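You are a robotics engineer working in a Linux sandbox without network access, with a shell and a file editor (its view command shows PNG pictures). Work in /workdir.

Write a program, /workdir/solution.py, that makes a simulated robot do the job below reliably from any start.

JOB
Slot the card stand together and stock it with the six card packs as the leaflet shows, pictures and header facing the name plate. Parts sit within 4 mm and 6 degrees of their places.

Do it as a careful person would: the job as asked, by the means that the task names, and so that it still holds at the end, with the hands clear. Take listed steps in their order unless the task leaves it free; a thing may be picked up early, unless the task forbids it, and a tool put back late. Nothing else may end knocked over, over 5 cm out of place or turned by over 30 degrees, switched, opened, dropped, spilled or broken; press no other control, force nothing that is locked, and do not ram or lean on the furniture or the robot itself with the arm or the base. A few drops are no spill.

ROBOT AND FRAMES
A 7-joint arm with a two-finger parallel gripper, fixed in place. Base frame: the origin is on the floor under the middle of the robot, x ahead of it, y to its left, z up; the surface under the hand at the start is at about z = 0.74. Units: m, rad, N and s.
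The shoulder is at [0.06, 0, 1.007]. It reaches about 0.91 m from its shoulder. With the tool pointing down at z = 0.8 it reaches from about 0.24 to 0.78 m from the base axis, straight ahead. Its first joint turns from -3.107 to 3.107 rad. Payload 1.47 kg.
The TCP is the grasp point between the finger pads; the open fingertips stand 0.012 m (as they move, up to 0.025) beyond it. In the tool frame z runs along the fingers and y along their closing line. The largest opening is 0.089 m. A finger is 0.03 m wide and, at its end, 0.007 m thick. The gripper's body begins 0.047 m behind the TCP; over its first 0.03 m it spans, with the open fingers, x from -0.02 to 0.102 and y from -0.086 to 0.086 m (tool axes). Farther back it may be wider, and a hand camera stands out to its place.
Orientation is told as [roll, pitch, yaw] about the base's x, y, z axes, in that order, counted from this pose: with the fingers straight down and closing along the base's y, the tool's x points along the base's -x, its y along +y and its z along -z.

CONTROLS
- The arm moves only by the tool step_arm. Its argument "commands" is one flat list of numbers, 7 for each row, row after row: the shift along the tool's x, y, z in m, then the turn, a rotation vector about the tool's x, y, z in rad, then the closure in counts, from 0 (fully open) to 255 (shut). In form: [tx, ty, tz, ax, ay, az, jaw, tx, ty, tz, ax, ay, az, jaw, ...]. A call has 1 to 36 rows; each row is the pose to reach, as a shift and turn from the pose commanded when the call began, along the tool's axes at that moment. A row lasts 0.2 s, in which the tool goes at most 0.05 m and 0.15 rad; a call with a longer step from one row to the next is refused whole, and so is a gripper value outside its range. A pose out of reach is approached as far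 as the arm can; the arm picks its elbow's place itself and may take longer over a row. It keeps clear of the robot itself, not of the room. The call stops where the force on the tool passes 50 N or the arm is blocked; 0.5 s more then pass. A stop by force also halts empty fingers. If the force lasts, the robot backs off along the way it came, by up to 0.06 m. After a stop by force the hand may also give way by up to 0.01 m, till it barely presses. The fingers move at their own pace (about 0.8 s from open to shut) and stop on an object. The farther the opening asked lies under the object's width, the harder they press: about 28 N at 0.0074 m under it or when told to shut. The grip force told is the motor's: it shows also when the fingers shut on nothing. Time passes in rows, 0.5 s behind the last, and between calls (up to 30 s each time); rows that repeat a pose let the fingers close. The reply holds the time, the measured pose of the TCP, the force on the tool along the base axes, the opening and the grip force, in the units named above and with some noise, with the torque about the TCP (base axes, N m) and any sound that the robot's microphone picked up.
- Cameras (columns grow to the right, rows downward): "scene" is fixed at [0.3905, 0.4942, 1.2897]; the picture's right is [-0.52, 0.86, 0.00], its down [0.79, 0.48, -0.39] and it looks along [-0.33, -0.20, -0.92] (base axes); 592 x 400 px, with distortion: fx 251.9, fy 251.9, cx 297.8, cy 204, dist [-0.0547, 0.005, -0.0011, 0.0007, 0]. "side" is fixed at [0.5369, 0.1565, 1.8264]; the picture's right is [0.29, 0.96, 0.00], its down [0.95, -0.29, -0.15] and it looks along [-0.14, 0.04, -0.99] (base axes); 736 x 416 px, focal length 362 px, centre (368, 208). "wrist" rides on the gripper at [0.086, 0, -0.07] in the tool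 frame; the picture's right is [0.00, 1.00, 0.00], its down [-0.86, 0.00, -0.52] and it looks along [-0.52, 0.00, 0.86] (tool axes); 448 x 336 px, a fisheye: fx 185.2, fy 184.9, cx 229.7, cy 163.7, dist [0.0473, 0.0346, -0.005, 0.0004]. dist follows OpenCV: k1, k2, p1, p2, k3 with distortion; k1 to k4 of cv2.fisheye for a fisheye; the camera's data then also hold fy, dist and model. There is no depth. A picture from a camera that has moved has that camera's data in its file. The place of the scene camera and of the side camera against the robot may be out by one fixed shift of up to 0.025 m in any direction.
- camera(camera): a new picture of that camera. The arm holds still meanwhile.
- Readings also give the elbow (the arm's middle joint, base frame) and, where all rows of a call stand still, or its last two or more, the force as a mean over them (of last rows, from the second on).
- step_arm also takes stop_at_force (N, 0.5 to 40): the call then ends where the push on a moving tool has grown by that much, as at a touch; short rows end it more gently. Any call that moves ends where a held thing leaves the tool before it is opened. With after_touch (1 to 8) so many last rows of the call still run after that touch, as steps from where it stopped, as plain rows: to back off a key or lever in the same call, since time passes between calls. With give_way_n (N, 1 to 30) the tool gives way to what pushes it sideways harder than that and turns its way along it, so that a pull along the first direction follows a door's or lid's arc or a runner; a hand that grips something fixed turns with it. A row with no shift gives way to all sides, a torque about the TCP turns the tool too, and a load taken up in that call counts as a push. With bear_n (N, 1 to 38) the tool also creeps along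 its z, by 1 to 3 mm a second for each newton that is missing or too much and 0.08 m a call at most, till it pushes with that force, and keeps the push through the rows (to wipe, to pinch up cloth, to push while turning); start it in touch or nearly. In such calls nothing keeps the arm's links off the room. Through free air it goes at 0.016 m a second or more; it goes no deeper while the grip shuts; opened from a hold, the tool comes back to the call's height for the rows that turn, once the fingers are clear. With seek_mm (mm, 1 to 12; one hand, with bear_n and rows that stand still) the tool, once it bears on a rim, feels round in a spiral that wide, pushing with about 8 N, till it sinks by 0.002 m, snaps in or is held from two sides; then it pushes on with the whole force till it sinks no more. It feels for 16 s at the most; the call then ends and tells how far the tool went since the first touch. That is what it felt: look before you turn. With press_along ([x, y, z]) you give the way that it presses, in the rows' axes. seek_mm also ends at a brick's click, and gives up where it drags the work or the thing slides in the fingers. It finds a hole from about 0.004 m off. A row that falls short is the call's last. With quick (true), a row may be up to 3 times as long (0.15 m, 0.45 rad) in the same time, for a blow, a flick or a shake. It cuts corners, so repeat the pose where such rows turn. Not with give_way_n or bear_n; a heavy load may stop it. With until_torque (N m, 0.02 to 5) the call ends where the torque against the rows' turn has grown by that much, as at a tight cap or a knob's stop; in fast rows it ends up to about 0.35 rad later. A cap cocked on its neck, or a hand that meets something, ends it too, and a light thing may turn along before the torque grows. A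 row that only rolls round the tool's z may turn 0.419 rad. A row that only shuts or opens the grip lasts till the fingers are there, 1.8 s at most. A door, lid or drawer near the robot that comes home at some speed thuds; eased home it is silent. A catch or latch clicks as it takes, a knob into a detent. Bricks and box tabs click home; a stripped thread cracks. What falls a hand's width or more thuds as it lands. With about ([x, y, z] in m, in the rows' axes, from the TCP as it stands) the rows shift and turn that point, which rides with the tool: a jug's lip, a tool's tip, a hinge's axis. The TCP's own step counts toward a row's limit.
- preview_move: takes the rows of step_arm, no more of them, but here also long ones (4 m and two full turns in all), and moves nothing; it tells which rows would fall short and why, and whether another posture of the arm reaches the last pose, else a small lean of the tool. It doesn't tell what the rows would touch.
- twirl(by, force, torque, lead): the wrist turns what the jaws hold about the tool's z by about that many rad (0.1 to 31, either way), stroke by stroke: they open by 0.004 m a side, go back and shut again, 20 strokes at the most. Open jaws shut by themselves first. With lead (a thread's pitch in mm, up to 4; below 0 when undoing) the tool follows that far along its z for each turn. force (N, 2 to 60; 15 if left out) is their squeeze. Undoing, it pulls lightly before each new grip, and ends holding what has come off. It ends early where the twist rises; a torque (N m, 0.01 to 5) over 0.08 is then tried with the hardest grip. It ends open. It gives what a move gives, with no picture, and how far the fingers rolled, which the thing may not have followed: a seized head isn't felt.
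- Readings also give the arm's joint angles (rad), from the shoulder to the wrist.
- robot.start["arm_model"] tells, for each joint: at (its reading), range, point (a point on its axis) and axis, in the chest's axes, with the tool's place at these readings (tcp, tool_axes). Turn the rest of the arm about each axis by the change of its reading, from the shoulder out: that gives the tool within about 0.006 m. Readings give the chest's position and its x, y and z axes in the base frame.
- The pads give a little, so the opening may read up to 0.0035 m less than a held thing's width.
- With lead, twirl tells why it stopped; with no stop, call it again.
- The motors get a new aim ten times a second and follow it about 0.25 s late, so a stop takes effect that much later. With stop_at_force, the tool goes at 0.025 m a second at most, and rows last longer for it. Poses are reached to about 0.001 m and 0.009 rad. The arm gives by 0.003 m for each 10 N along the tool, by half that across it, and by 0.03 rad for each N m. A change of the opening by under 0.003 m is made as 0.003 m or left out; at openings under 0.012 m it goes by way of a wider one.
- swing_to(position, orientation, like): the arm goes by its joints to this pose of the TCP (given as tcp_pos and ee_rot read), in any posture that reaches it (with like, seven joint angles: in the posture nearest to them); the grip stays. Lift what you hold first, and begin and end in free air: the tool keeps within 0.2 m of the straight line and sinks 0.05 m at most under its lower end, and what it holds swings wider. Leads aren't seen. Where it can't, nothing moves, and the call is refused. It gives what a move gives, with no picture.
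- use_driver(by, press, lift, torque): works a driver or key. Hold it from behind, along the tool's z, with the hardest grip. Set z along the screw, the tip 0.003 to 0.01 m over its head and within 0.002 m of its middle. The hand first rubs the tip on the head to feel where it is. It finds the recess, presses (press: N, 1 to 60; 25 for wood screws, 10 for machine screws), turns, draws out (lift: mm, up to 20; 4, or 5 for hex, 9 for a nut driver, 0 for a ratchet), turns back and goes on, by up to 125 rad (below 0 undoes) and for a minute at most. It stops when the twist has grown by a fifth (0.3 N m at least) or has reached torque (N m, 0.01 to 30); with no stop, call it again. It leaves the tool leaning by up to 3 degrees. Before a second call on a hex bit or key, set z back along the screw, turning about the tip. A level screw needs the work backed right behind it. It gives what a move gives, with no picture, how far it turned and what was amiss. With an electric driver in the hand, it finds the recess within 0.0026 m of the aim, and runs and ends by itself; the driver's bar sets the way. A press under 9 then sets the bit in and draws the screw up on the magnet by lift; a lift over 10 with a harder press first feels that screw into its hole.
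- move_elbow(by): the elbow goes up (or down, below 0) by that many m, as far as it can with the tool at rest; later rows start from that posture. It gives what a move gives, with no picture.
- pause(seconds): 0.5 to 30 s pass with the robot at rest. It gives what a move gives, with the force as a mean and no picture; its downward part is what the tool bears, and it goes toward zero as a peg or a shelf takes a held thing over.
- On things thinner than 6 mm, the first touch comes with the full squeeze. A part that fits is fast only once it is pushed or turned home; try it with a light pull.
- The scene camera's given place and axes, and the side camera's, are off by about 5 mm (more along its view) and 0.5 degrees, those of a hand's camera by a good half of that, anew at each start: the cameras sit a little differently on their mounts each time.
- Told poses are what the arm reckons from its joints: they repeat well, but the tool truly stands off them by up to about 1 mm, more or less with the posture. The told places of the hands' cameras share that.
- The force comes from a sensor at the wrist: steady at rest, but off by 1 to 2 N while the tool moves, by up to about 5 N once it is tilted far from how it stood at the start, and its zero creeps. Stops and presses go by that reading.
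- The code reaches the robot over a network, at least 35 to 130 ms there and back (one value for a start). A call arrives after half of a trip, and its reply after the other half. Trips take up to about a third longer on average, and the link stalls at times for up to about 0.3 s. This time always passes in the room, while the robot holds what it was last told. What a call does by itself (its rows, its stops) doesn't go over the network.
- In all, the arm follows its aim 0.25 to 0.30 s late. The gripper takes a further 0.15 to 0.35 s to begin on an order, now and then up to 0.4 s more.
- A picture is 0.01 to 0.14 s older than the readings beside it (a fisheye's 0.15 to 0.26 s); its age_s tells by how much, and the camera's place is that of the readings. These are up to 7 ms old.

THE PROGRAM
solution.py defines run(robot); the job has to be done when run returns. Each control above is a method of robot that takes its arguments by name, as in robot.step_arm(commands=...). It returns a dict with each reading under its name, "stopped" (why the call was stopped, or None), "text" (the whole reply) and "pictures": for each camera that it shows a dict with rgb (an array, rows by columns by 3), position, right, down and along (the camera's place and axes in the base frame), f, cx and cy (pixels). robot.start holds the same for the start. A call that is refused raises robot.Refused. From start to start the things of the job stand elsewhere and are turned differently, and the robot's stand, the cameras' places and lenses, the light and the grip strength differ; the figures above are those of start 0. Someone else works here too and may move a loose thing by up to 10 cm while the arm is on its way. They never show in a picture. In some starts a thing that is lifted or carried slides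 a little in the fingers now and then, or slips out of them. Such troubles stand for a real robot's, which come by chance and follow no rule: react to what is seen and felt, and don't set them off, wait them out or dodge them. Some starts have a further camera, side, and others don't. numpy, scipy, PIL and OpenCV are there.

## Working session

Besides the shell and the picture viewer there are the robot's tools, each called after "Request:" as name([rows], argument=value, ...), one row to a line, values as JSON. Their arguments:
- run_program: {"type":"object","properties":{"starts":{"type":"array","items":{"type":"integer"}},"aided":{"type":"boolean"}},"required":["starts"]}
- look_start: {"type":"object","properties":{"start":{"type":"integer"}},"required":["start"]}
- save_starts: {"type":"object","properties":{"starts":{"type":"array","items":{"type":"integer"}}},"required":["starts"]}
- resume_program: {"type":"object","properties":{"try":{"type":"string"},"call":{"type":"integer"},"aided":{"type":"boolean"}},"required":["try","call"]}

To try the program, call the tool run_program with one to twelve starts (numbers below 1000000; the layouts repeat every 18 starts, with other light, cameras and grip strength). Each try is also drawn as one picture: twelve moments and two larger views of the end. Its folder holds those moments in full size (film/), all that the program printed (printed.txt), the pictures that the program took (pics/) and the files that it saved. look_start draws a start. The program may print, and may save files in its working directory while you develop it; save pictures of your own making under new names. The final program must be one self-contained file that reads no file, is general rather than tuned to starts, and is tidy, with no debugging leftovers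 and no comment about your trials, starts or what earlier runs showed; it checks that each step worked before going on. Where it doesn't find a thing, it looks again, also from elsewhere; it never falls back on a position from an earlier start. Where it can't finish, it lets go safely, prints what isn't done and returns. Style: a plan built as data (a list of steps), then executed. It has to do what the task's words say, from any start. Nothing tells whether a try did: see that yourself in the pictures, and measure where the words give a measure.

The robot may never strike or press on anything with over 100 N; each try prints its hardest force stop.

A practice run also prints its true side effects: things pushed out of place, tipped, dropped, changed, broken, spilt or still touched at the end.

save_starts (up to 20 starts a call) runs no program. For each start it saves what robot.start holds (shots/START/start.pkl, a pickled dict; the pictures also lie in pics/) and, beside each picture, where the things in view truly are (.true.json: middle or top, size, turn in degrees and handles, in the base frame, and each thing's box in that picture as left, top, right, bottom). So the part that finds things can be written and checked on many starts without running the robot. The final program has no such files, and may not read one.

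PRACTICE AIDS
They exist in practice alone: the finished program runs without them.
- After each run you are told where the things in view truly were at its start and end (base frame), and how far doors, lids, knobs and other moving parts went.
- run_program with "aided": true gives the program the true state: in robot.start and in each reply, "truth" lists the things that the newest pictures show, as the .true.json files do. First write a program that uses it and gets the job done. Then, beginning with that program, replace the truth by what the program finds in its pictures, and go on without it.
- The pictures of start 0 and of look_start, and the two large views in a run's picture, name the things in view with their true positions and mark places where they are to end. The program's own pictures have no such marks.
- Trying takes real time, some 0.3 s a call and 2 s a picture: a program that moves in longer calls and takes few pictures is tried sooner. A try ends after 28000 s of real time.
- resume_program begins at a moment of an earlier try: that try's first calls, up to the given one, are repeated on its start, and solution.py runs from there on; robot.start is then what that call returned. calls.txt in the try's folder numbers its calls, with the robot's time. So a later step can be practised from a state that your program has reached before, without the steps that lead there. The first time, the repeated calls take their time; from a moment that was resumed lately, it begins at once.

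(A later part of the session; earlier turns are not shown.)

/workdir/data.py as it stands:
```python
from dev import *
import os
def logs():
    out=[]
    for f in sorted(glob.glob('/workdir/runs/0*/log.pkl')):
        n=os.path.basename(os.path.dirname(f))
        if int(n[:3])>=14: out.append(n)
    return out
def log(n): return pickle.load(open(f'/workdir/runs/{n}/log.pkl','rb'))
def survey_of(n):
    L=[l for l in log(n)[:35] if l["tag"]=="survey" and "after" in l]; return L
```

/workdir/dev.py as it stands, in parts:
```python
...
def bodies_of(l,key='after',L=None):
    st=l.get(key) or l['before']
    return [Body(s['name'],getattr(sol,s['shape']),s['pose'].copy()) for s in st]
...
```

```bash
cd /workdir; cat src/d_finder.py
```

```text
# ---------------------------------------------------------------- finding things

GROUND = np.stack(np.meshgrid(np.arange(-1.2, 1.3, 0.006), np.arange(-1.2, 1.2, 0.006), MAT), axis=-1)[:, :, 0]
SPACE = np.mgrid[-0.36:0.6:0.009, -0.31:0.34:0.009, 0.002:0.2:0.012].reshape(3, -1).T


def white_of(pictures):
    """The colour of white things, from the brightest pixels that are not burnt out."""
    colours = np.vstack([picture.rgb[::4, ::4].reshape(-1, 3) for picture in pictures])
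    colours = colours[colours.max(1) < 235]
    return np.median(colours[colours.min(1) > np.percentile(colours.min(1), 85)], axis=0)


def blue_ground(picture):
    """Which points of the ground the picture shows in the mat's blue."""
    pixels = picture.project(GROUND)
    red, green, blue = np.moveaxis(sample(cv2.blur(picture.rgb, (3, 3)), pixels) / white_of([picture]), -1, 0)
    mask = picture.inside(pixels) & (blue > 1.55 * red + 0.01) & (blue > 1.2 * green) & (red < 0.6)
    return cv2.morphologyEx(mask.astype(np.uint8), cv2.MORPH_OPEN, np.ones((4, 4))) > 0


def mat_frame(points):
    """The frame on the middle of the mat, with y away from the robot, or None if these points do not span it."""
    fits = []
    for yaw in np.arange(0, 360, 0.25) * DEG:
        low, high = np.percentile(points[::3] @ turn(Z, yaw)[:3, :2], (0.2, 99.8), axis=0)
        if high[0] - low[0] > high[1] - low[1] and low[1] + high[1] > 0:
            fits.append((np.prod(high - low), yaw, low, high))
    _, yaw, low, high = min(fits)
    if (np.abs(high - low - MAT_SIZE) < (0.03, 0.06)).all():
        return turn(Z, yaw) @ shift((low[0] + high[0]) / 2, low[1] + MAT_SIZE[1] / 2 - 0.01, MAT)
    return None


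# Each hue is a range of log(red / green) and log(blue / green): its two ends and its width.
HUES = {
    "blue": ((-0.48, 0.72), (-0.22, 0.47), 0.08),
    "white": ((-0.03, 0.02), (0.16, -0.13), 0.07),
    "walnut": ((0.24, -0.1), (0.62, -0.52), 0.08),
    "pine": ((0.21, -0.42), (0.47, -0.8), 0.08),
    "oak": ((0.26, -0.2), (0.8, -1.2), 0.15),
    "plum": ((1.3, 0.62), (1.7, 0.8), 0.12),
    "pink": ((0.62, 0.24), (0.9, 0.33), 0.1),
    "yellow": ((0.27, -1.35), (0.44, -2.7), 0.14),
    "red": ((1.6, 0.15), (2.3, 0.22), 0.25),
}
CARD = ("white", box((-30, 30), (-11, -9), (-30, 30))), (None, box((-20, 20), (-11, -9), (-24, 24)))

# The hue of each thing, and the patches on it that have another.
LOOKS = {
    "bench": ("white", ("blue", BENCH.boxes[0] + (0 * Z, np.full(3, 0.1 * MM)))),
    "rack": ("oak",),
    "plinth": ("walnut", ("white", box((-50, 50), (-74, -61), (-1, 1)))),
    "left side": ("oak",), "right side": ("oak",), "low rail": ("oak",), "tall rail": ("oak",),
    "header": ("plum", ("white", box((-52, 52), (-3, -2), (89, 114)))),
    "shelf": ("pine",),
    "rose pack": ("pink", *CARD), "sunflower pack": ("yellow", *CARD), "strawberry pack": ("red", *CARD),
}


def hue_numbers(name, points):
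    """The hue at points on a thing, as its number; one past the last for what has no one hue."""
    ground, *patches = LOOKS.get(name, (None,))
    hues = [*HUES, None]
    numbers = np.full(len(points), hues.index(ground))
    for hue, (middle, half) in patches:
        numbers[(np.abs(points - middle) < half).all(1)] = hues.index(hue)
    return numbers


def skin(family):
    """Points spread evenly over a thing and what rides on it, in no order, with their normals and hues."""
    rows = []
    for body in family:
        boxes, seat = body.shape.boxes, inverse(family[0].pose) @ body.pose
        areas = np.cumsum(np.repeat(4 * np.prod(boxes[:, 1], axis=1, keepdims=True) / boxes[:, 1], 2))
        ranks = np.linspace(0, 1, int(areas[-1] / (4 * MM) ** 2))
        steps = np.outer(np.arange(len(ranks)) + 0.5, 1.1673039782614 ** -np.arange(1.0, 5)) % 1
        faces = np.searchsorted(areas, steps[:, 3] * areas[-1])
        normals = np.eye(3)[faces // 2 % 3] * (faces % 2 * 2 - 1)[:, None]
        points = boxes[faces // 6, 0] + boxes[faces // 6, 1] * np.where(normals == 0, 2 * steps[:, :3] - 1, normals)
        bare = ~within(boxes, points + 0.1 * MM * normals)
        columns = apply(seat, points), normals @ seat[:3, :3].T, hue_numbers(body.name, points), ranks
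        rows.append(np.column_stack(columns)[bare])
    rows = np.vstack(rows)
    rows = rows[np.argsort(rows[:, 7])]
    rows = rows[rows[:, 6] < len(HUES)]
    return rows[:, :3], rows[:, 3:6], rows[:, 6].astype(int)


class Sight:
    """What a picture shows that the known things do not account for."""

    def __init__(self, picture, white, things):
        self.picture, self.rays = picture, picture.rays().reshape(-1, 3)
        light = np.log(cv2.GaussianBlur(picture.rgb, (0, 0), 0.8) / white + 0.004).reshape(-1, 3)
        chroma = light[:, ::2] - light[:, 1:2]
        self.hues = np.ones((len(HUES) + 1, len(chroma)), np.float32)
        for k, (start, end, width) in enumerate(HUES.values()):
            way, off = np.subtract(end, start), chroma - start
            off -= np.clip(off @ way / (way @ way), 0, 1)[:, None] * way
            self.hues[k] = 1 / (1 + ((off ** 2).sum(1) / width ** 2) ** 2)
        self.vague = 0.3 - 0.6 * self.hues[2:-1].max(0)
        self.depth = np.where(picture.inside(picture.grid()), 9.0, 0.0).ravel()
        self.known, self.faces = 1 - self.hues[5:-1].max(0), np.zeros(len(chroma), np.float32)
        self.cover(None, picture.hand.pose, hand_boxes(picture.width)[:-2] + (0 * Z, np.full(3, 2 * MM)))
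        for body in things:
            self.cover(body.name, body.pose, body.shape.boxes)

    def cover(self, name, pose, boxes):
        """Takes a known thing into account: it hides what is behind it and explains its own hue."""
        eye = apply(inverse(pose), self.picture.pose[:3, 3])
        for middle, half in boxes:
            towards = pose[:3, :3] @ (middle - eye)
            clear = towards @ towards - half @ half
            index = np.flatnonzero(self.rays @ towards > (np.sqrt(clear) if clear > 0 else -np.inf))
            ways = self.rays[index] @ pose[:3, :3] + 1e-12
            through, across = (middle - eye) / ways, half / np.abs(ways)
            near = (through - across).max(1)
            hit = (near > 0) & (near < (through + across).min(1)) & (near < self.depth[index])
            index, points = index[hit], eye + ways[hit] * near[hit, None]
            self.depth[index], self.known[index] = near[hit], self.hues[hue_numbers(name, points), index]
            plain = name in LOOKS and name not in PRINTS
            self.faces[index] = plain * (self.faces.max() + 1 + (through - across)[hit].argmax(1))

    def lookup(self, local):
        """For points in the camera's frame: their pixels' numbers, their distances and whether they show."""
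        height, width = self.picture.rgb.shape[:2]
        column, row = np.moveaxis(self.picture.pixels(local) + 0.5, -1, 0).astype(int)
        index = row.clip(0, height - 1) * width + column.clip(0, width - 1)
        distance = np.sqrt(dot(local, local))
        return index, distance, distance < self.depth[index] + 0.004

    def gains(self, index, hues):
        """How much better than the known things these hues fit at these pixels, and how far that can be told."""
        own, known = self.hues[hues, index], self.known[index]
        return own - known + (1 - own) * (1 - known) * self.vague[index], 1 - own * known

    def strange_edges(self):
        """For each pixel: whether a new edge could be told there, how far off the nearest one is, in pixels,
        and the normal of the plane through that edge and the eye, in the camera's frame."""
        picture, size = self.picture, self.picture.rgb.shape[:2]
        light = np.log(cv2.GaussianBlur(picture.rgb, (0, 0), 0.6) + 3)
        slope = ((np.gradient(light, axis=1) + 1j * np.gradient(light, axis=0)) ** 2).sum(-1)
        slope = cv2.GaussianBlur(slope.real, (0, 0), 0.9) + 1j * cv2.GaussianBlur(slope.imag, (0, 0), 0.9)
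        strength, angle = np.sqrt(np.abs(slope)).astype(np.float32), np.angle(slope) / 2
        across = np.dstack([np.cos(angle), np.sin(angle)])
        ridge = strength >= np.maximum(*(sample(strength, picture.grid() + way * across) for way in (1, -1)))
        faces = self.faces.reshape(size)
        telling = (faces > 0) & (cv2.morphologyEx(faces, cv2.MORPH_GRADIENT, np.ones((3, 3))) == 0)
        strong = strength > 0.03 + 2 * np.median(strength[telling])
        edges = telling & ridge & strong & (self.hues[0].reshape(size) < 0.7)
        rays = (self.rays @ picture.pose[:3, :3]).reshape(*size, 3)
        along = np.gradient(rays, axis=0) * across[..., :1] - np.gradient(rays, axis=1) * across[..., 1:]
        distance, nearest = distance_transform_edt(~edges, return_indices=True)
        return telling.ravel(), distance.ravel(), unit(np.cross(rays, along))[tuple(nearest)].reshape(-1, 3)


class Hunt:
    """The search for one thing, with what rides on it, in what the pictures leave unexplained."""

    def __init__(self, sights, family, bench):
        self.sights, self.shape, self.bench = sights, family[0].shape, bench
        self.points, self.normals, self.hues = skin(family)
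        self.middle = (self.points.min(0) + self.points.max(0)) / 2
        self.random = np.random.default_rng(len(sights))
        self.level, self.tried = True, []

    def gain(self, poses, count):
        """How much of the pictures the thing explains in each pose, and what part that is of all that would show."""
        total, most = np.zeros((2, len(poses)))
        for sight in self.sights:
            seen = inverse(sight.picture.pose) @ poses
            turned = seen[:, :3, :3].transpose(0, 2, 1)
            local = self.points[:count] @ turned + seen[:, None, :3, 3]
            index, distance, shows = sight.lookup(local)
            gain, telling = sight.gains(index, self.hues[:count])
            weight = shows * (-dot(local, self.normals[:count] @ turned) / distance).clip(0)
            total, most = total + (weight * gain).mean(1), most + (weight * telling).mean(1)
        return total, total / (most + 0.1)

    def merits(self, poses, count):
        total, purity = self.gain(poses, count)
        return total * np.abs(purity) ** 1.5

    def grounded(self, poses):
        floor = MAT - (poses[..., 2, :3] @ self.points[:300].T).min(-1)
        poses[..., 2, 3] = floor if self.level else np.maximum(floor - 0.007, poses[..., 2, 3])
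        return poses

    def seeds(self, count):
        """Random poses through the places that show the thing's hue from all sides."""
        space = apply(self.bench, SPACE[SPACE[:, 2] < 0.1] if self.level else SPACE)
        votes = np.zeros(len(space))
        for sight in self.sights:
            index, _, shows = sight.lookup(apply(inverse(sight.picture.pose), space))
            gain, _ = sight.gains(index, np.bincount(self.hues).argmax())
            votes += shows * np.where(gain < 0, 2 * gain, gain)
        chances = (votes - 0.25 * votes.max()).clip(1e-9)
        poses = np.tile(np.eye(4), (count, 1, 1))
        if self.level:
            yaws = Rotation.from_rotvec(np.outer(self.random.uniform(0, 2 * np.pi, count), Z)).as_matrix()
            poses[:, :3, :3] = yaws @ self.random.choice(LIES[self.shape], count)[:, :3, :3]
        else:
            poses[:, :3, :3] = Rotation.from_quat(self.random.normal(size=(count, 4))).as_matrix()
        through = np.einsum("nij,nj->ni", poses[:, :3, :3], self.random.choice(self.points, count))
        poses[:, :3, 3] = self.random.choice(space, count, p=chances / chances.sum()) - through
        return self.grounded(poses)

    def climb(self, poses, sizes, count):
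        """Improves each pose by random moves of these sizes."""
        freedom, tries = ((1, 1, 0, 0, 0, 18), 16) if self.level else ((1, 1, 1, 18, 18, 18), 32)
        for size in sizes:
            steps = size * self.random.normal(size=(len(poses), tries, 6)) * freedom
            steps *= self.random.random(steps.shape) < 0.7 * (np.arange(tries) > 0)[:, None]
            turns = Rotation.from_rotvec(steps[..., 3:].reshape(-1, 3)).as_matrix().reshape(-1, tries, 3, 3)
            moved = np.repeat(poses[:, None], tries, axis=1)
            moved[..., :3, :3] = turns @ moved[..., :3, :3]
            moved[..., :3, 3] += steps[..., :3] + (poses[:, None] - moved)[..., :3, :3] @ self.middle
            merits = self.merits(self.grounded(moved).reshape(-1, 4, 4), count).reshape(-1, tries)
            poses = moved[np.arange(len(poses)), merits.argmax(1)]
        return poses

    def best(self, poses, count, keep):
        """The best of these poses on the bench, less those that fill the same space as a better or a tried one."""
        spread, kept = np.diag(2 * self.points.std(0)), list(self.tried)

        def bulk(pose):
            return np.c_[pose[:3, :3] @ spread @ pose[:3, :3].T, apply(pose, self.middle)]

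        bulks = [bulk(pose) for pose in kept]
        for pose in poses[np.argsort(-self.merits(poses, count))[:20 * keep]]:
            fresh = not bulks or np.linalg.norm(np.array(bulks) - bulk(pose), axis=(1, 2)).min() > 0.014
            on_bench = apply(inverse(self.bench) @ pose, self.middle)[0] > SPACE[0, 0]
            if fresh and on_bench and len(kept) < len(self.tried) + keep:
                kept.append(pose)
                bulks.append(bulk(pose))
        return np.array(kept[len(self.tried):]).reshape(-1, 4, 4)

    def flipped(self, poses):
        """Each pose with its half turns, which fill about the same space."""
        middle = max(self.shape.boxes, key=lambda box: box[1].prod())[0]
        flips = [shift(*middle) @ turn(axis, np.pi) @ shift(*-middle) for axis in (0 * Z, Z, X, Y)]
        return (poses[:, None] @ np.array(flips[:2 if self.shape in FIXTURES else 4])).reshape(-1, 4, 4)

    def candidates(self, level):
        """A few new poses that fit the hues well: flat on the bench, or else in any way."""
        self.level = level
        poses = self.best(self.seeds(4000 if level else 9000), 60, 40)
        poses = self.best(self.climb(poses, np.geomspace(0.015, 0.005, 6), 80), 300, 8)
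        poses = self.best(self.climb(self.flipped(poses), np.geomspace(0.008, 0.003, 5), 160), 600, 6)
        poses = self.climb(poses, np.geomspace(0.004, 0.001, 5), 400)
        self.tried += list(poses)
        return poses


class Trace(Hunt):
    """The same search by edges instead of hues, for wood that has fallen on wood."""

    def __init__(self, sights, family, bench):
        super().__init__(sights, family, bench)
        self.maps = [sight.strange_edges() for sight in sights]
        self.order = self.random.permutation(len(self.shape.points))

    def merits(self, poses, count):
        """How much more of the thing's edges would lie on new edges in the pictures than by chance."""
        shape, chosen, total = self.shape, self.order[:count], np.zeros(len(poses))
        for sight, (telling, off, planes) in zip(self.sights, self.maps):
            seen = inverse(sight.picture.pose) @ poses
            turned = seen[:, :3, :3].transpose(0, 2, 1)
            local, tangents = shape.points[chosen] @ turned + seen[:, None, :3, 3], shape.tangents[chosen] @ turned
            index, distance, shows = sight.lookup(local)
            facing = np.minimum(*(dot(local, shape.normals[chosen, k] @ turned) for k in (0, 1))) < 0
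            length = np.sqrt(1.001 - (dot(local, tangents) / distance) ** 2)
            askew = dot(planes[index], tangents) / length
            match = 1 / (1 + (off[index] / 1.5) ** 2 + (askew / 0.15) ** 2)
            total += (shows * facing * telling[index] * length * (match - 0.15)).mean(1)
        return total

    def wires(self):
        """Points in space, with their directions, that lie on new edges in three pictures or more."""
        points = []
        for sight, (_, off, _) in zip(self.sights, self.maps):
            if (off == 0).any():
                index, eye = self.random.choice(np.flatnonzero(off == 0), 60000), sight.picture.pose[:3, 3]
                distance = sight.depth[index] - 0.004 - 0.2 * self.random.random(len(index)) ** 2
                points.append(eye + sight.rays[index] * distance[:, None])
        points, normals = np.vstack([*points, Z]), []
        for sight, (_, off, planes) in zip(self.sights, self.maps):
            index, _, shows = sight.lookup(apply(inverse(sight.picture.pose), points))
            normals.append((shows & (off[index] < 1.1))[:, None] * planes[index] @ sight.picture.pose[:3, :3].T)
        normals = np.stack(normals, axis=1)
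        likely = np.argsort(-normals.any(2).sum(1))[:20000]
        points, normals = points[likely], normals[likely]
        spread, axes = np.linalg.eigh(normals.transpose(0, 2, 1) @ normals)
        votes = (normals.any(2) * (np.abs(normals @ axes[..., :1])[..., 0] < 0.07)).sum(1) + spread[:, 1].clip(0, 0.3)
        best = np.argsort(-votes)[:1500]
        return points[best], axes[best, :, 0]

    def seeds(self, count):
        """Random poses that lay an edge of the thing along such a point."""
        points, ways = self.wires()
        wire, own = self.random.integers(len(points), size=count), self.random.choice(self.order, count)
        frames = []
        for first in (ways[wire] * self.random.choice((1, -1), (count, 1)), self.shape.tangents[own]):
            second = unit(np.cross(first, self.random.normal(size=(count, 3))))
            frames.append(np.stack([first, second, np.cross(first, second)], axis=2))
        poses = np.tile(np.eye(4), (count, 1, 1))
        poses[:, :3, :3] = frames[0] @ frames[1].transpose(0, 2, 1)
        poses[:, :3, 3] = points[wire] - np.einsum("nij,nj->ni", poses[:, :3, :3], self.shape.points[own])
        return poses


def leeway(body, along, across):
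    """The give of a thing, in mm and degrees alike: as it slides on a level face, and as it lifts or tips."""
    up = np.abs(body.pose[2, :3])
    across *= body.shape not in FIXTURES
    return give(*(along + (across - along) * up), *(across + (along - across) * up))


def settled(body):
    """The pose of a thing made to rest flat on the table, the mat or the plinth, or None if it does not."""
    pose = body.pose
    down = np.abs(pose[2, :3]).argmax()
    axis = np.cross(pose[:3, down] * np.sign(pose[2, down]), Z)
    pose = frame(turn(axis, 1)[:3, :3] @ pose[:3, :3], pose[:3, 3])
    drop = min((level - lowest(pose, body.shape.boxes) for level in (TABLE, MAT, MAT + 0.018)), key=abs)
    return shift(z=drop) @ pose if np.linalg.norm(axis) < 2 * DEG and abs(drop) < 2.5 * MM else None


def find(sights, family, things, hints=()):
    """Looks for a thing, first where hinted, and puts it where it fits the pictures best. Tells if it fits well."""
    body, pictures, bench = family[0], [sight.picture for sight in sights], things[0].pose
    hunt, rivals = Hunt(sights, family, bench), [Hunt(sights, [Body(name, PACK, bench)], bench) for name in PRINTS]
    trace = Trace(sights, family, bench) if body.shape in PLYWOOD else None
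    trials = [(0, 0, 0, body.pose)]

    def weigh(poses, tipping):
        for pose in poses:
            body.put(pose)
            for size in (4, 1.5):
                found = sum(fit(pictures, family, things + family, {body: leeway(body, size, tipping * size)}).values())
            (total,), (purity,) = hunt.gain(body.pose[None], 1500)
            own = body.shape is not PACK or all(rival.gain(body.pose[None], 1500)[0] < total + 0.01 for rival in rivals)
            lines = trace.merits(body.pose[None], 2000)[0] if trace else 0
            signs = total * (own and purity > 0.08) + max(0, lines - 0.2)
            free = body.shape not in (SHELF, PACK) or Room(things).gap(body.pose, body.shape.boxes) > -0.004
            sound = share(found, 20) * (free and signs > 0.05 and found[0].sum() > 25 and not amiss(found, 0.6))
            trials.append((signs * sound ** 4, sound, len(trials), body.pose))

    weigh(hints, 0.5)
    for way, level in ((hunt, True), (hunt, body.shape in FIXTURES), (trace, False)) * 2:
        if way and max(trials)[1] < 0.76:
            poses = way.candidates(level)
            weigh(poses[:2] if body.shape in FIXTURES else poses, 0.7 if level else 1)
    if body.shape not in (*FIXTURES, PACK) and max(trials)[1]:
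        weigh(hunt.flipped(max(trials)[3][None])[1:], 1)
    poses = np.array([max(trials)[3], max(trials)[3] @ HALF_TURN])
    body.put(poses[hunt.merits(poses, 5000).argmax() if body.shape in (PLINTH, PACK, HEADER) else 0])
    return max(trials)[1] > 0.66


# The ink of each picture in tenths, every ten degrees clockwise from the top on two circles (mm).
# The sunflower's heart sits a little above the middle.
PRINTS = {
    "rose pack": {19: "000288870000000005775000000057770000", 23: "000028710000000001660000000007710000"},
    "sunflower pack": {8: "999999999887665555555556678899999999", 9: "999998876555555555555555555567889999"},
    "strawberry pack": {19: "338700999986600757077799980067675207", 23: "017110023001010200004268757043041000"},
}
CLOCK = np.array([(np.sin(a), 0, np.cos(a)) for a in np.arange(36) * 10 * DEG])
SQUARE = CLOCK / np.abs(CLOCK).max(1, keepdims=True)


def true_turn(pictures, body, things):
    """The turn that brings a pack's pose in line with its printed front, or None if the pictures ask for none."""
    circles, hue = PRINTS[body.name], np.array(HUES[LOOKS[body.name][0]][0])
    spots = np.vstack([*(radius * CLOCK for radius in circles), 27 * SQUARE, 34 * SQUARE]) * MM - 0.0102 * Y
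    inks, scores = np.array([list(map(int, circle)) for circle in circles.values()]) / 10, np.zeros((2, 4))
    for picture, (side, flip) in itertools.product(pictures, enumerate(FLIPS)):
        pose, eye = body.pose @ flip, picture.pose[:3, 3]
        points, sight = apply(pose, spots), pose[:3, 3] - eye
        pixels, facing = picture.project(points), unit(sight) @ pose[:3, 1]
        shows = (picture.inside(pixels) & in_view(picture, points, [b for b in things if b is not body])).reshape(4, 36)
        rim, sharpness = shows[2] & shows[3], facing / np.linalg.norm(sight)
        if facing < 0.25 or rim.sum() < 8:
            continue
        colours = sample(picture.rgb, pixels.reshape(4, 36, 2)) + 0.5
        tint = np.log(colours[3, rim] / colours[2, rim])
        framed = np.median((tint[:, ::2] - tint[:, 1:2]) @ hue) / (hue @ hue)
        scores[side] += min(1, 0.3 * sharpness, 1.5 * rim.mean() * facing) * np.clip(5 * framed - 1, -1, 1)
        paper = np.max([np.roll(colours[2, :, 1] * shows[2], k) for k in range(-2, 3)], axis=0)
        clear = shows[:2] & (paper > 0)
        if framed > 0.2 and clear.any(1).all():
            def pattern(ink):
                return np.concatenate([row[ok] - row[ok].mean() for row, ok in zip(ink, clear)])
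            seen = pattern(-np.minimum(colours[:2, :, 1] / (paper + 1e-6), 1))
            misfits = np.array([((seen - pattern(np.roll(inks, 9 * k, axis=1))) ** 2).sum() for k in range(4)])
            scores[side] -= min(1, 0.15 * sharpness) ** 2 * clear.mean() * (misfits - misfits.min()) / (72 * inks.var())
    scores[0] += 0.15
    scores[:, 0] += 0.05
    side, quarter = np.unravel_index(scores.argmax(), scores.shape)
    return FLIPS[side] @ QUARTERS[quarter] if side or quarter else None
```

```bash
cd /workdir; cat t40.py t42.py; cat src/z_dev.py; ls runs/036_start109 runs/036_start109/film; ls runs/035_start109 runs/035_start109/film
```

```text
from data import *
def state(n,i,key='before'):
    L=log(n); w=Worker.__new__(Worker); w.things=bodies_of(L[i],key); w.bench=w.things[0]; w.rack=[b for b in w.things if b.name=='rack'][0]; w.plinth=[b for b in w.things if b.name=='plinth'][0]; w.placed={}; w.missing=[]; w.held=None; w.failed=[]
    for s,b in zip(L[i][key],w.things):
        if s['parent']=='rack': b.put(b.pose,w.rack)
    for st in FITTINGS:
        for s,b in zip(L[i][key],w.things):
            if s['placed'] and b.name==st.part and w.in_place(st,b,.01,.2): w.placed[st]=b; b.put(b.pose,w.plinth)
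    return w
if __name__=='__main__':
  for n,i in (('021_start28',19),):
    w=state(n,i); st=next(s for s in FITTINGS if s not in w.placed); print(st.part)
    for b in w.things:
        if b.name==st.part and b not in w.placed.values():
            sp=w.start(b); G=w.goals(st,sp.room); c,g,goal=best_grip(sp,G); print(c,g)
            for g in range(0,28):
                print(g,GRIPS[b.shape][2][g].round(1),sp.guess[g].round(1),round(sp.tightness(g),1),[(x.guess[g].round(1),round(x.tightness(g),1)) for x in G]) if g in(12,13,14,15) else 0
from t40 import *
def look(items,s=2,nc=3,crop=(70,20,390,280),marks=True):
    ims=[]
    for n,i in items:
        l=log(n)[i]; B=[b for b in bodies_of(l) if b.shape is not BENCH] if marks else []
        im=overlay(pic_m(l),B,s=s,crop=crop).copy(); cv2.putText(im,f"{n} {i}",(5,25),0,.8,(0,255,255),2); ims.append(im)
    save('s.png',grid(ims,nc))
if __name__=='__main__': look(eval(sys.argv[1]))


import pickle, traceback, builtins, sys, time
DETAIL = []; EVENTS = []
def note(*a): DETAIL.append(' '.join(map(str, a)))
def event(*a): note('**', *a); EVENTS.append(' '.join(map(str, a)))
np.set_printoptions(suppress=True, precision=2, linewidth=200)
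def fmt(T): v = untwist(T); return np.r_[v[:3]/MM, v[3:]/DEG].round(1)
f1 = lambda v: ' '.join(f'{x:.1f}' for x in v)
NAMES = {v: k for k, v in list(globals().items()) if isinstance(v, Shape)}
_find = find
def find(sights, family, things, hints=()):
    t = time.process_time(); r = _find(sights, family, things, hints); b = family[0]; v = sum(fit([s.picture for s in sights], family, things + family, {}).values())
    note('  find', b.name, r, len(sights), f'{share(v):.2f}/{v[1].sum():.0f} {time.process_time() - t:.0f}s', fmt(b.pose)); return r
Base = Worker
class Worker(Base):
    def __init__(self, robot):
        super().__init__(robot); self.log = []; globals()['W'] = self
        cam = robot.camera
        def camera(**k):
            r = cam(**k); self.raw = r; self.calls += 1; return r
        robot.camera = camera; self.calls = 0
        st = robot.step_arm; seen = set()
        def step_arm(**k):
            r = st(**k); self.calls += 1; lines = [x for x in r['text'].split('\n') if not any(x.startswith(y) for y in ('t:', 'tcp_pos', 'ee_rot', 'ft_force', 'mean force', 'wrist_t', 'width', 'grip_f', 'joint', 'elbow', 'chest'))]
            key = ''.join(c for c in ' '.join(lines) if not c.isdigit())
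            if key not in seen or 'heard' in key: seen.add(key); note('  >>', r['t'], lines, r['stopped'])
            return r
        robot.step_arm = step_arm
        feel = self.arm.feel
        def feel2(pose, *a):
            r = feel(pose, *a); note('  feel', r, f1(fmt(inverse(pose) @ self.arm.tool)), '|', f1(self.arm.reading['ft_force'])); return r
        self.arm.feel = feel2
    def state(self):
        return [dict(name=b.name, shape=NAMES[b.shape], pose=b.pose, held=b is self.held, placed=b in self.placed.values(), parent=b.parent and b.parent.name) for b in self.things]
    def look(self):
        p = super().look(); self.pic = p; self.told = p.hand.pose; self.locals = {b: b.local for b in self.things}
        f = sys._getframe(1); names = []
        while f: names.append(f.f_code.co_name); f = f.f_back
        tag = next(n for n in names if n in ('survey', 'take_stock', 'measure_load', 'take', 'put', 'push'))
        self.log.append(dict(tag=tag, pic=self.raw['pictures']['wrist'], width=p.width, q=self.arm.reading['joint angles'], t=self.arm.reading['t'], truth=self.raw.get('truth'), before=self.state(), mount=self.mount.local, white=self.white)); p.entry = self.log[-1]
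        return p
    def measure(self, free):
        picture, found = super().measure(free); body = list(free)[-1]; l = self.log[-1]
        l.update(after=self.state(), name=body.name, index=self.things.index(body), hand=picture.hand.pose)
        out = f"{share(found[body]):.2f}/{found[body][1].sum():.0f} d[{f1(fmt(inverse(self.locals[body]) @ body.local))}] hand[{f1(fmt(inverse(self.told) @ picture.hand.pose)[:3])}]"
        out += ' ' + ','.join(f'{b.name}:{share(v):.2f}' for b, v in found.items() if b is not body and amiss(v, .6))
        note(len(self.log) - 1, f"t{self.arm.reading['t']:.0f}", l['tag'], body.name, out)
        return picture, found
    def measure_load(self):
        super().measure_load(); d = fmt(inverse(self.locals[self.held]) @ self.held.local); e = inverse(self.pic.hand.pose) @ self.pic.entry['after'][self.pic.entry['index']]['pose']
        if apart(e, self.held.local)[0] > 1e-6: event('swung', self.held.name, f1(d))
    def adjust(self, pictures, mount=False):
        found = super().adjust(pictures, mount)
        for p in pictures: p.entry.update(hand=p.hand.pose, mount=self.mount.local, after=self.state())
        note('adjust', len(pictures), f'#{len(self.log)}', f1(fmt(inverse(CAMERA) @ self.mount.local)), ' '.join(f'{b.name[:4]}:{share(v):.2f}' for b, v in found.items())); return found
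    def lose(self, body): event('lose', body.name); super().lose(body)
    def read(self, pictures, body):
        r = super().read(pictures, body)
        if r: (event if self.log[-1]['tag'] != 'survey' else note)('read turned', body.name)
        return r
    def shift_part(self, body, grip, goal, step):
        T = body.pose @ GRIPS[body.shape][0][grip]
        (note if step else event)('move', body.name, 'final' if step else 'aside', f'w{GRIPS[body.shape][1][grip] * 1000:.0f} lean {lean_of(T) / DEG:.0f}>{lean_of(goal.tools[grip]) / DEG:.0f}')
        super().shift_part(body, grip, goal, step)
    def push(self, body, first, last):
        event('push', body.name, f1((last - first)[:2, 3] / MM)); super().push(body, first, last)
    def review(self, pictures, steps):
        n = len(self.redone); super().review(pictures, steps)
        if len(steps) == 1 or len(self.redone) > n: event('review', steps[0] and steps[0].part, 'redo', [s.part for s in self.redone[n:]])
    def free_hand(self):
        e = sys._getframe(1).f_locals.get('last')
        if e: event(f"t{self.arm.reading['t']:.0f} #{len(self.log)} TROUBLE", e, self.held and self.held.name, f'z{self.arm.tool[2, 3]:.3f}'); note('   at', [f.name for f in traceback.extract_tb(e.__traceback__)])
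        super().free_hand()
_run = run
def run(robot):
    try: _run(robot)
    except Exception: print(traceback.format_exc()[-900:])
    finally:
        err = [np.abs(fmt(inverse(W.place(s)) @ b.pose)[:3]).max() for s, b in W.placed.items()]
        for s, b in W.placed.items(): note('final', s.part, fmt(inverse(W.place(s)) @ b.pose))
        print('; '.join(EVENTS)[:1500], '| worst', max(err or [0]))
        pickle.dump(W.log, open('log.pkl', 'wb')); open('detail.txt', 'w').write('\n'.join(DETAIL))
runs/036_start109:
calls.txt
detail.txt
film
film.png
log.pkl
pics
printed.txt
solution.py

runs/036_start109/film:
00_0s.png
01_44s.png
02_120s.png
03_172s.png
04_284s.png
05_438s.png
06_732s.png
07_1041s.png
08_1313s.png
09_1554s.png
10_1911s.png
11_2218s.png
runs/035_start109:
calls.txt
film
film.png
pics
printed.txt
solution.py

runs/035_start109/film:
00_0s.png
01_28s.png
02_54s.png
03_104s.png
04_131s.png
05_165s.png
06_205s.png
07_264s.png
08_329s.png
09_412s.png
10_497s.png
11_585s.png
```

```bash
cd /workdir; python t42.py "[('036_start109',i) for i in (38,39,40,41,42,43,44,45,60)]"; python - <<'E'
from t40 import *
L=log('036_start109')
P=[b for b in bodies_of(L[40]) if b.name=='plinth'][0].pose
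for i in (38,39,40,41,60,61,100):
    print(i,[ (t.get('name'),t) for t in (L[i]['truth'] or []) if 'shelf' in str(t.get('name'))][:3] if isinstance(L[i]['truth'],list) else type(L[i]['truth']))
E
```

```text
38 [('divided shelf', {'name': 'divided shelf', 'centre': [0.269, 0.318, 0.906], 'size': [0.162, 0.029, 0.053], 'yaw': 39.0, 'tilt': 1, 'foot_top_z': [0.879, 0.932]}), ('divided shelf', {'name': 'divided shelf', 'centre': [0.588, 0.32, 0.772], 'size': [0.162, 0.029, 0.053], 'yaw': -46.0, 'tilt': 0, 'foot_top_z': [0.746, 0.799]}), ('divided shelf', {'name': 'divided shelf', 'centre': [0.349, 0.566, 0.772], 'size': [0.162, 0.029, 0.053], 'yaw': -40.0, 'tilt': 0, 'foot_top_z': [0.746, 0.799]})]
39 [('divided shelf', {'name': 'divided shelf', 'centre': [0.271, 0.316, 0.865], 'size': [0.162, 0.029, 0.053], 'yaw': 39.0, 'tilt': 0, 'foot_top_z': [0.838, 0.891]}), ('divided shelf', {'name': 'divided shelf', 'centre': [0.588, 0.32, 0.772], 'size': [0.162, 0.029, 0.053], 'yaw': -46.0, 'tilt': 0, 'foot_top_z': [0.746, 0.799]}), ('divided shelf', {'name': 'divided shelf', 'centre': [0.349, 0.566, 0.772], 'size': [0.162, 0.029, 0.053], 'yaw': -40.0, 'tilt': 0, 'foot_top_z': [0.746, 0.799]})]
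40 [('divided shelf', {'name': 'divided shelf', 'centre': [0.271, 0.316, 0.865], 'size': [0.162, 0.029, 0.053], 'yaw': 39.0, 'tilt': 0, 'foot_top_z': [0.838, 0.891]}), ('divided shelf', {'name': 'divided shelf', 'centre': [0.588, 0.32, 0.772], 'size': [0.162, 0.029, 0.053], 'yaw': -46.0, 'tilt': 0, 'foot_top_z': [0.746, 0.799]}), ('divided shelf', {'name': 'divided shelf', 'centre': [0.349, 0.566, 0.772], 'size': [0.162, 0.029, 0.053], 'yaw': -40.0, 'tilt': 0, 'foot_top_z': [0.746, 0.799]})]
41 [('divided shelf', {'name': 'divided shelf', 'centre': [0.271, 0.316, 0.865], 'size': [0.162, 0.029, 0.053], 'yaw': 39.0, 'tilt': 0, 'foot_top_z': [0.838, 0.891]}), ('divided shelf', {'name': 'divided shelf', 'centre': [0.588, 0.32, 0.772], 'size': [0.162, 0.029, 0.053], 'yaw': -46.0, 'tilt': 0, 'foot_top_z': [0.746, 0.799]}), ('divided shelf', {'name': 'divided shelf', 'centre': [0.349, 0.566, 0.772], 'size': [0.162, 0.029, 0.053], 'yaw': -40.0, 'tilt': 0, 'foot_top_z': [0.746, 0.799]})]
60 [('divided shelf', {'name': 'divided shelf', 'centre': [0.271, 0.316, 0.865], 'size': [0.162, 0.029, 0.053], 'yaw': 39.0, 'tilt': 0, 'foot_top_z': [0.838, 0.891]}), ('divided shelf', {'name': 'divided shelf', 'centre': [0.253, 0.336, 0.939], 'size': [0.162, 0.029, 0.053], 'yaw': 39.0, 'tilt': 0, 'foot_top_z': [0.912, 0.966]}), ('divided shelf', {'name': 'divided shelf', 'centre': [0.349, 0.566, 0.772], 'size': [0.162, 0.029, 0.053], 'yaw': -40.0, 'tilt': 0, 'foot_top_z': [0.746, 0.799]})]
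61 [('divided shelf', {'name': 'divided shelf', 'centre': [0.271, 0.316, 0.864], 'size': [0.162, 0.029, 0.053], 'yaw': 39.0, 'tilt': 0, 'foot_top_z': [0.838, 0.891]}), ('divided shelf', {'name': 'divided shelf', 'centre': [0.264, 0.325, 0.938], 'size': [0.162, 0.029, 0.053], 'yaw': 39.0, 'tilt': 0, 'foot_top_z': [0.911, 0.965]}), ('divided shelf', {'name': 'divided shelf', 'centre': [0.349, 0.566, 0.772], 'size': [0.162, 0.029, 0.053], 'yaw': -40.0, 'tilt': 0, 'foot_top_z': [0.746, 0.799]})]
100 [('divided shelf', {'name': 'divided shelf', 'centre': [0.272, 0.316, 0.864], 'size': [0.162, 0.029, 0.053], 'yaw': 39.0, 'tilt': 0, 'foot_top_z': [0.838, 0.891]}), ('divided shelf', {'name': 'divided shelf', 'centre': [0.588, 0.319, 0.772], 'size': [0.162, 0.029, 0.053], 'yaw': -45.0, 'tilt': 0, 'foot_top_z': [0.746, 0.799]}), ('divided shelf', {'name': 'divided shelf', 'centre': [0.264, 0.323, 0.938], 'size': [0.162, 0.029, 0.053], 'yaw': -141.0, 'tilt': 0, 'foot_top_z': [0.911, 0.965]})]
```

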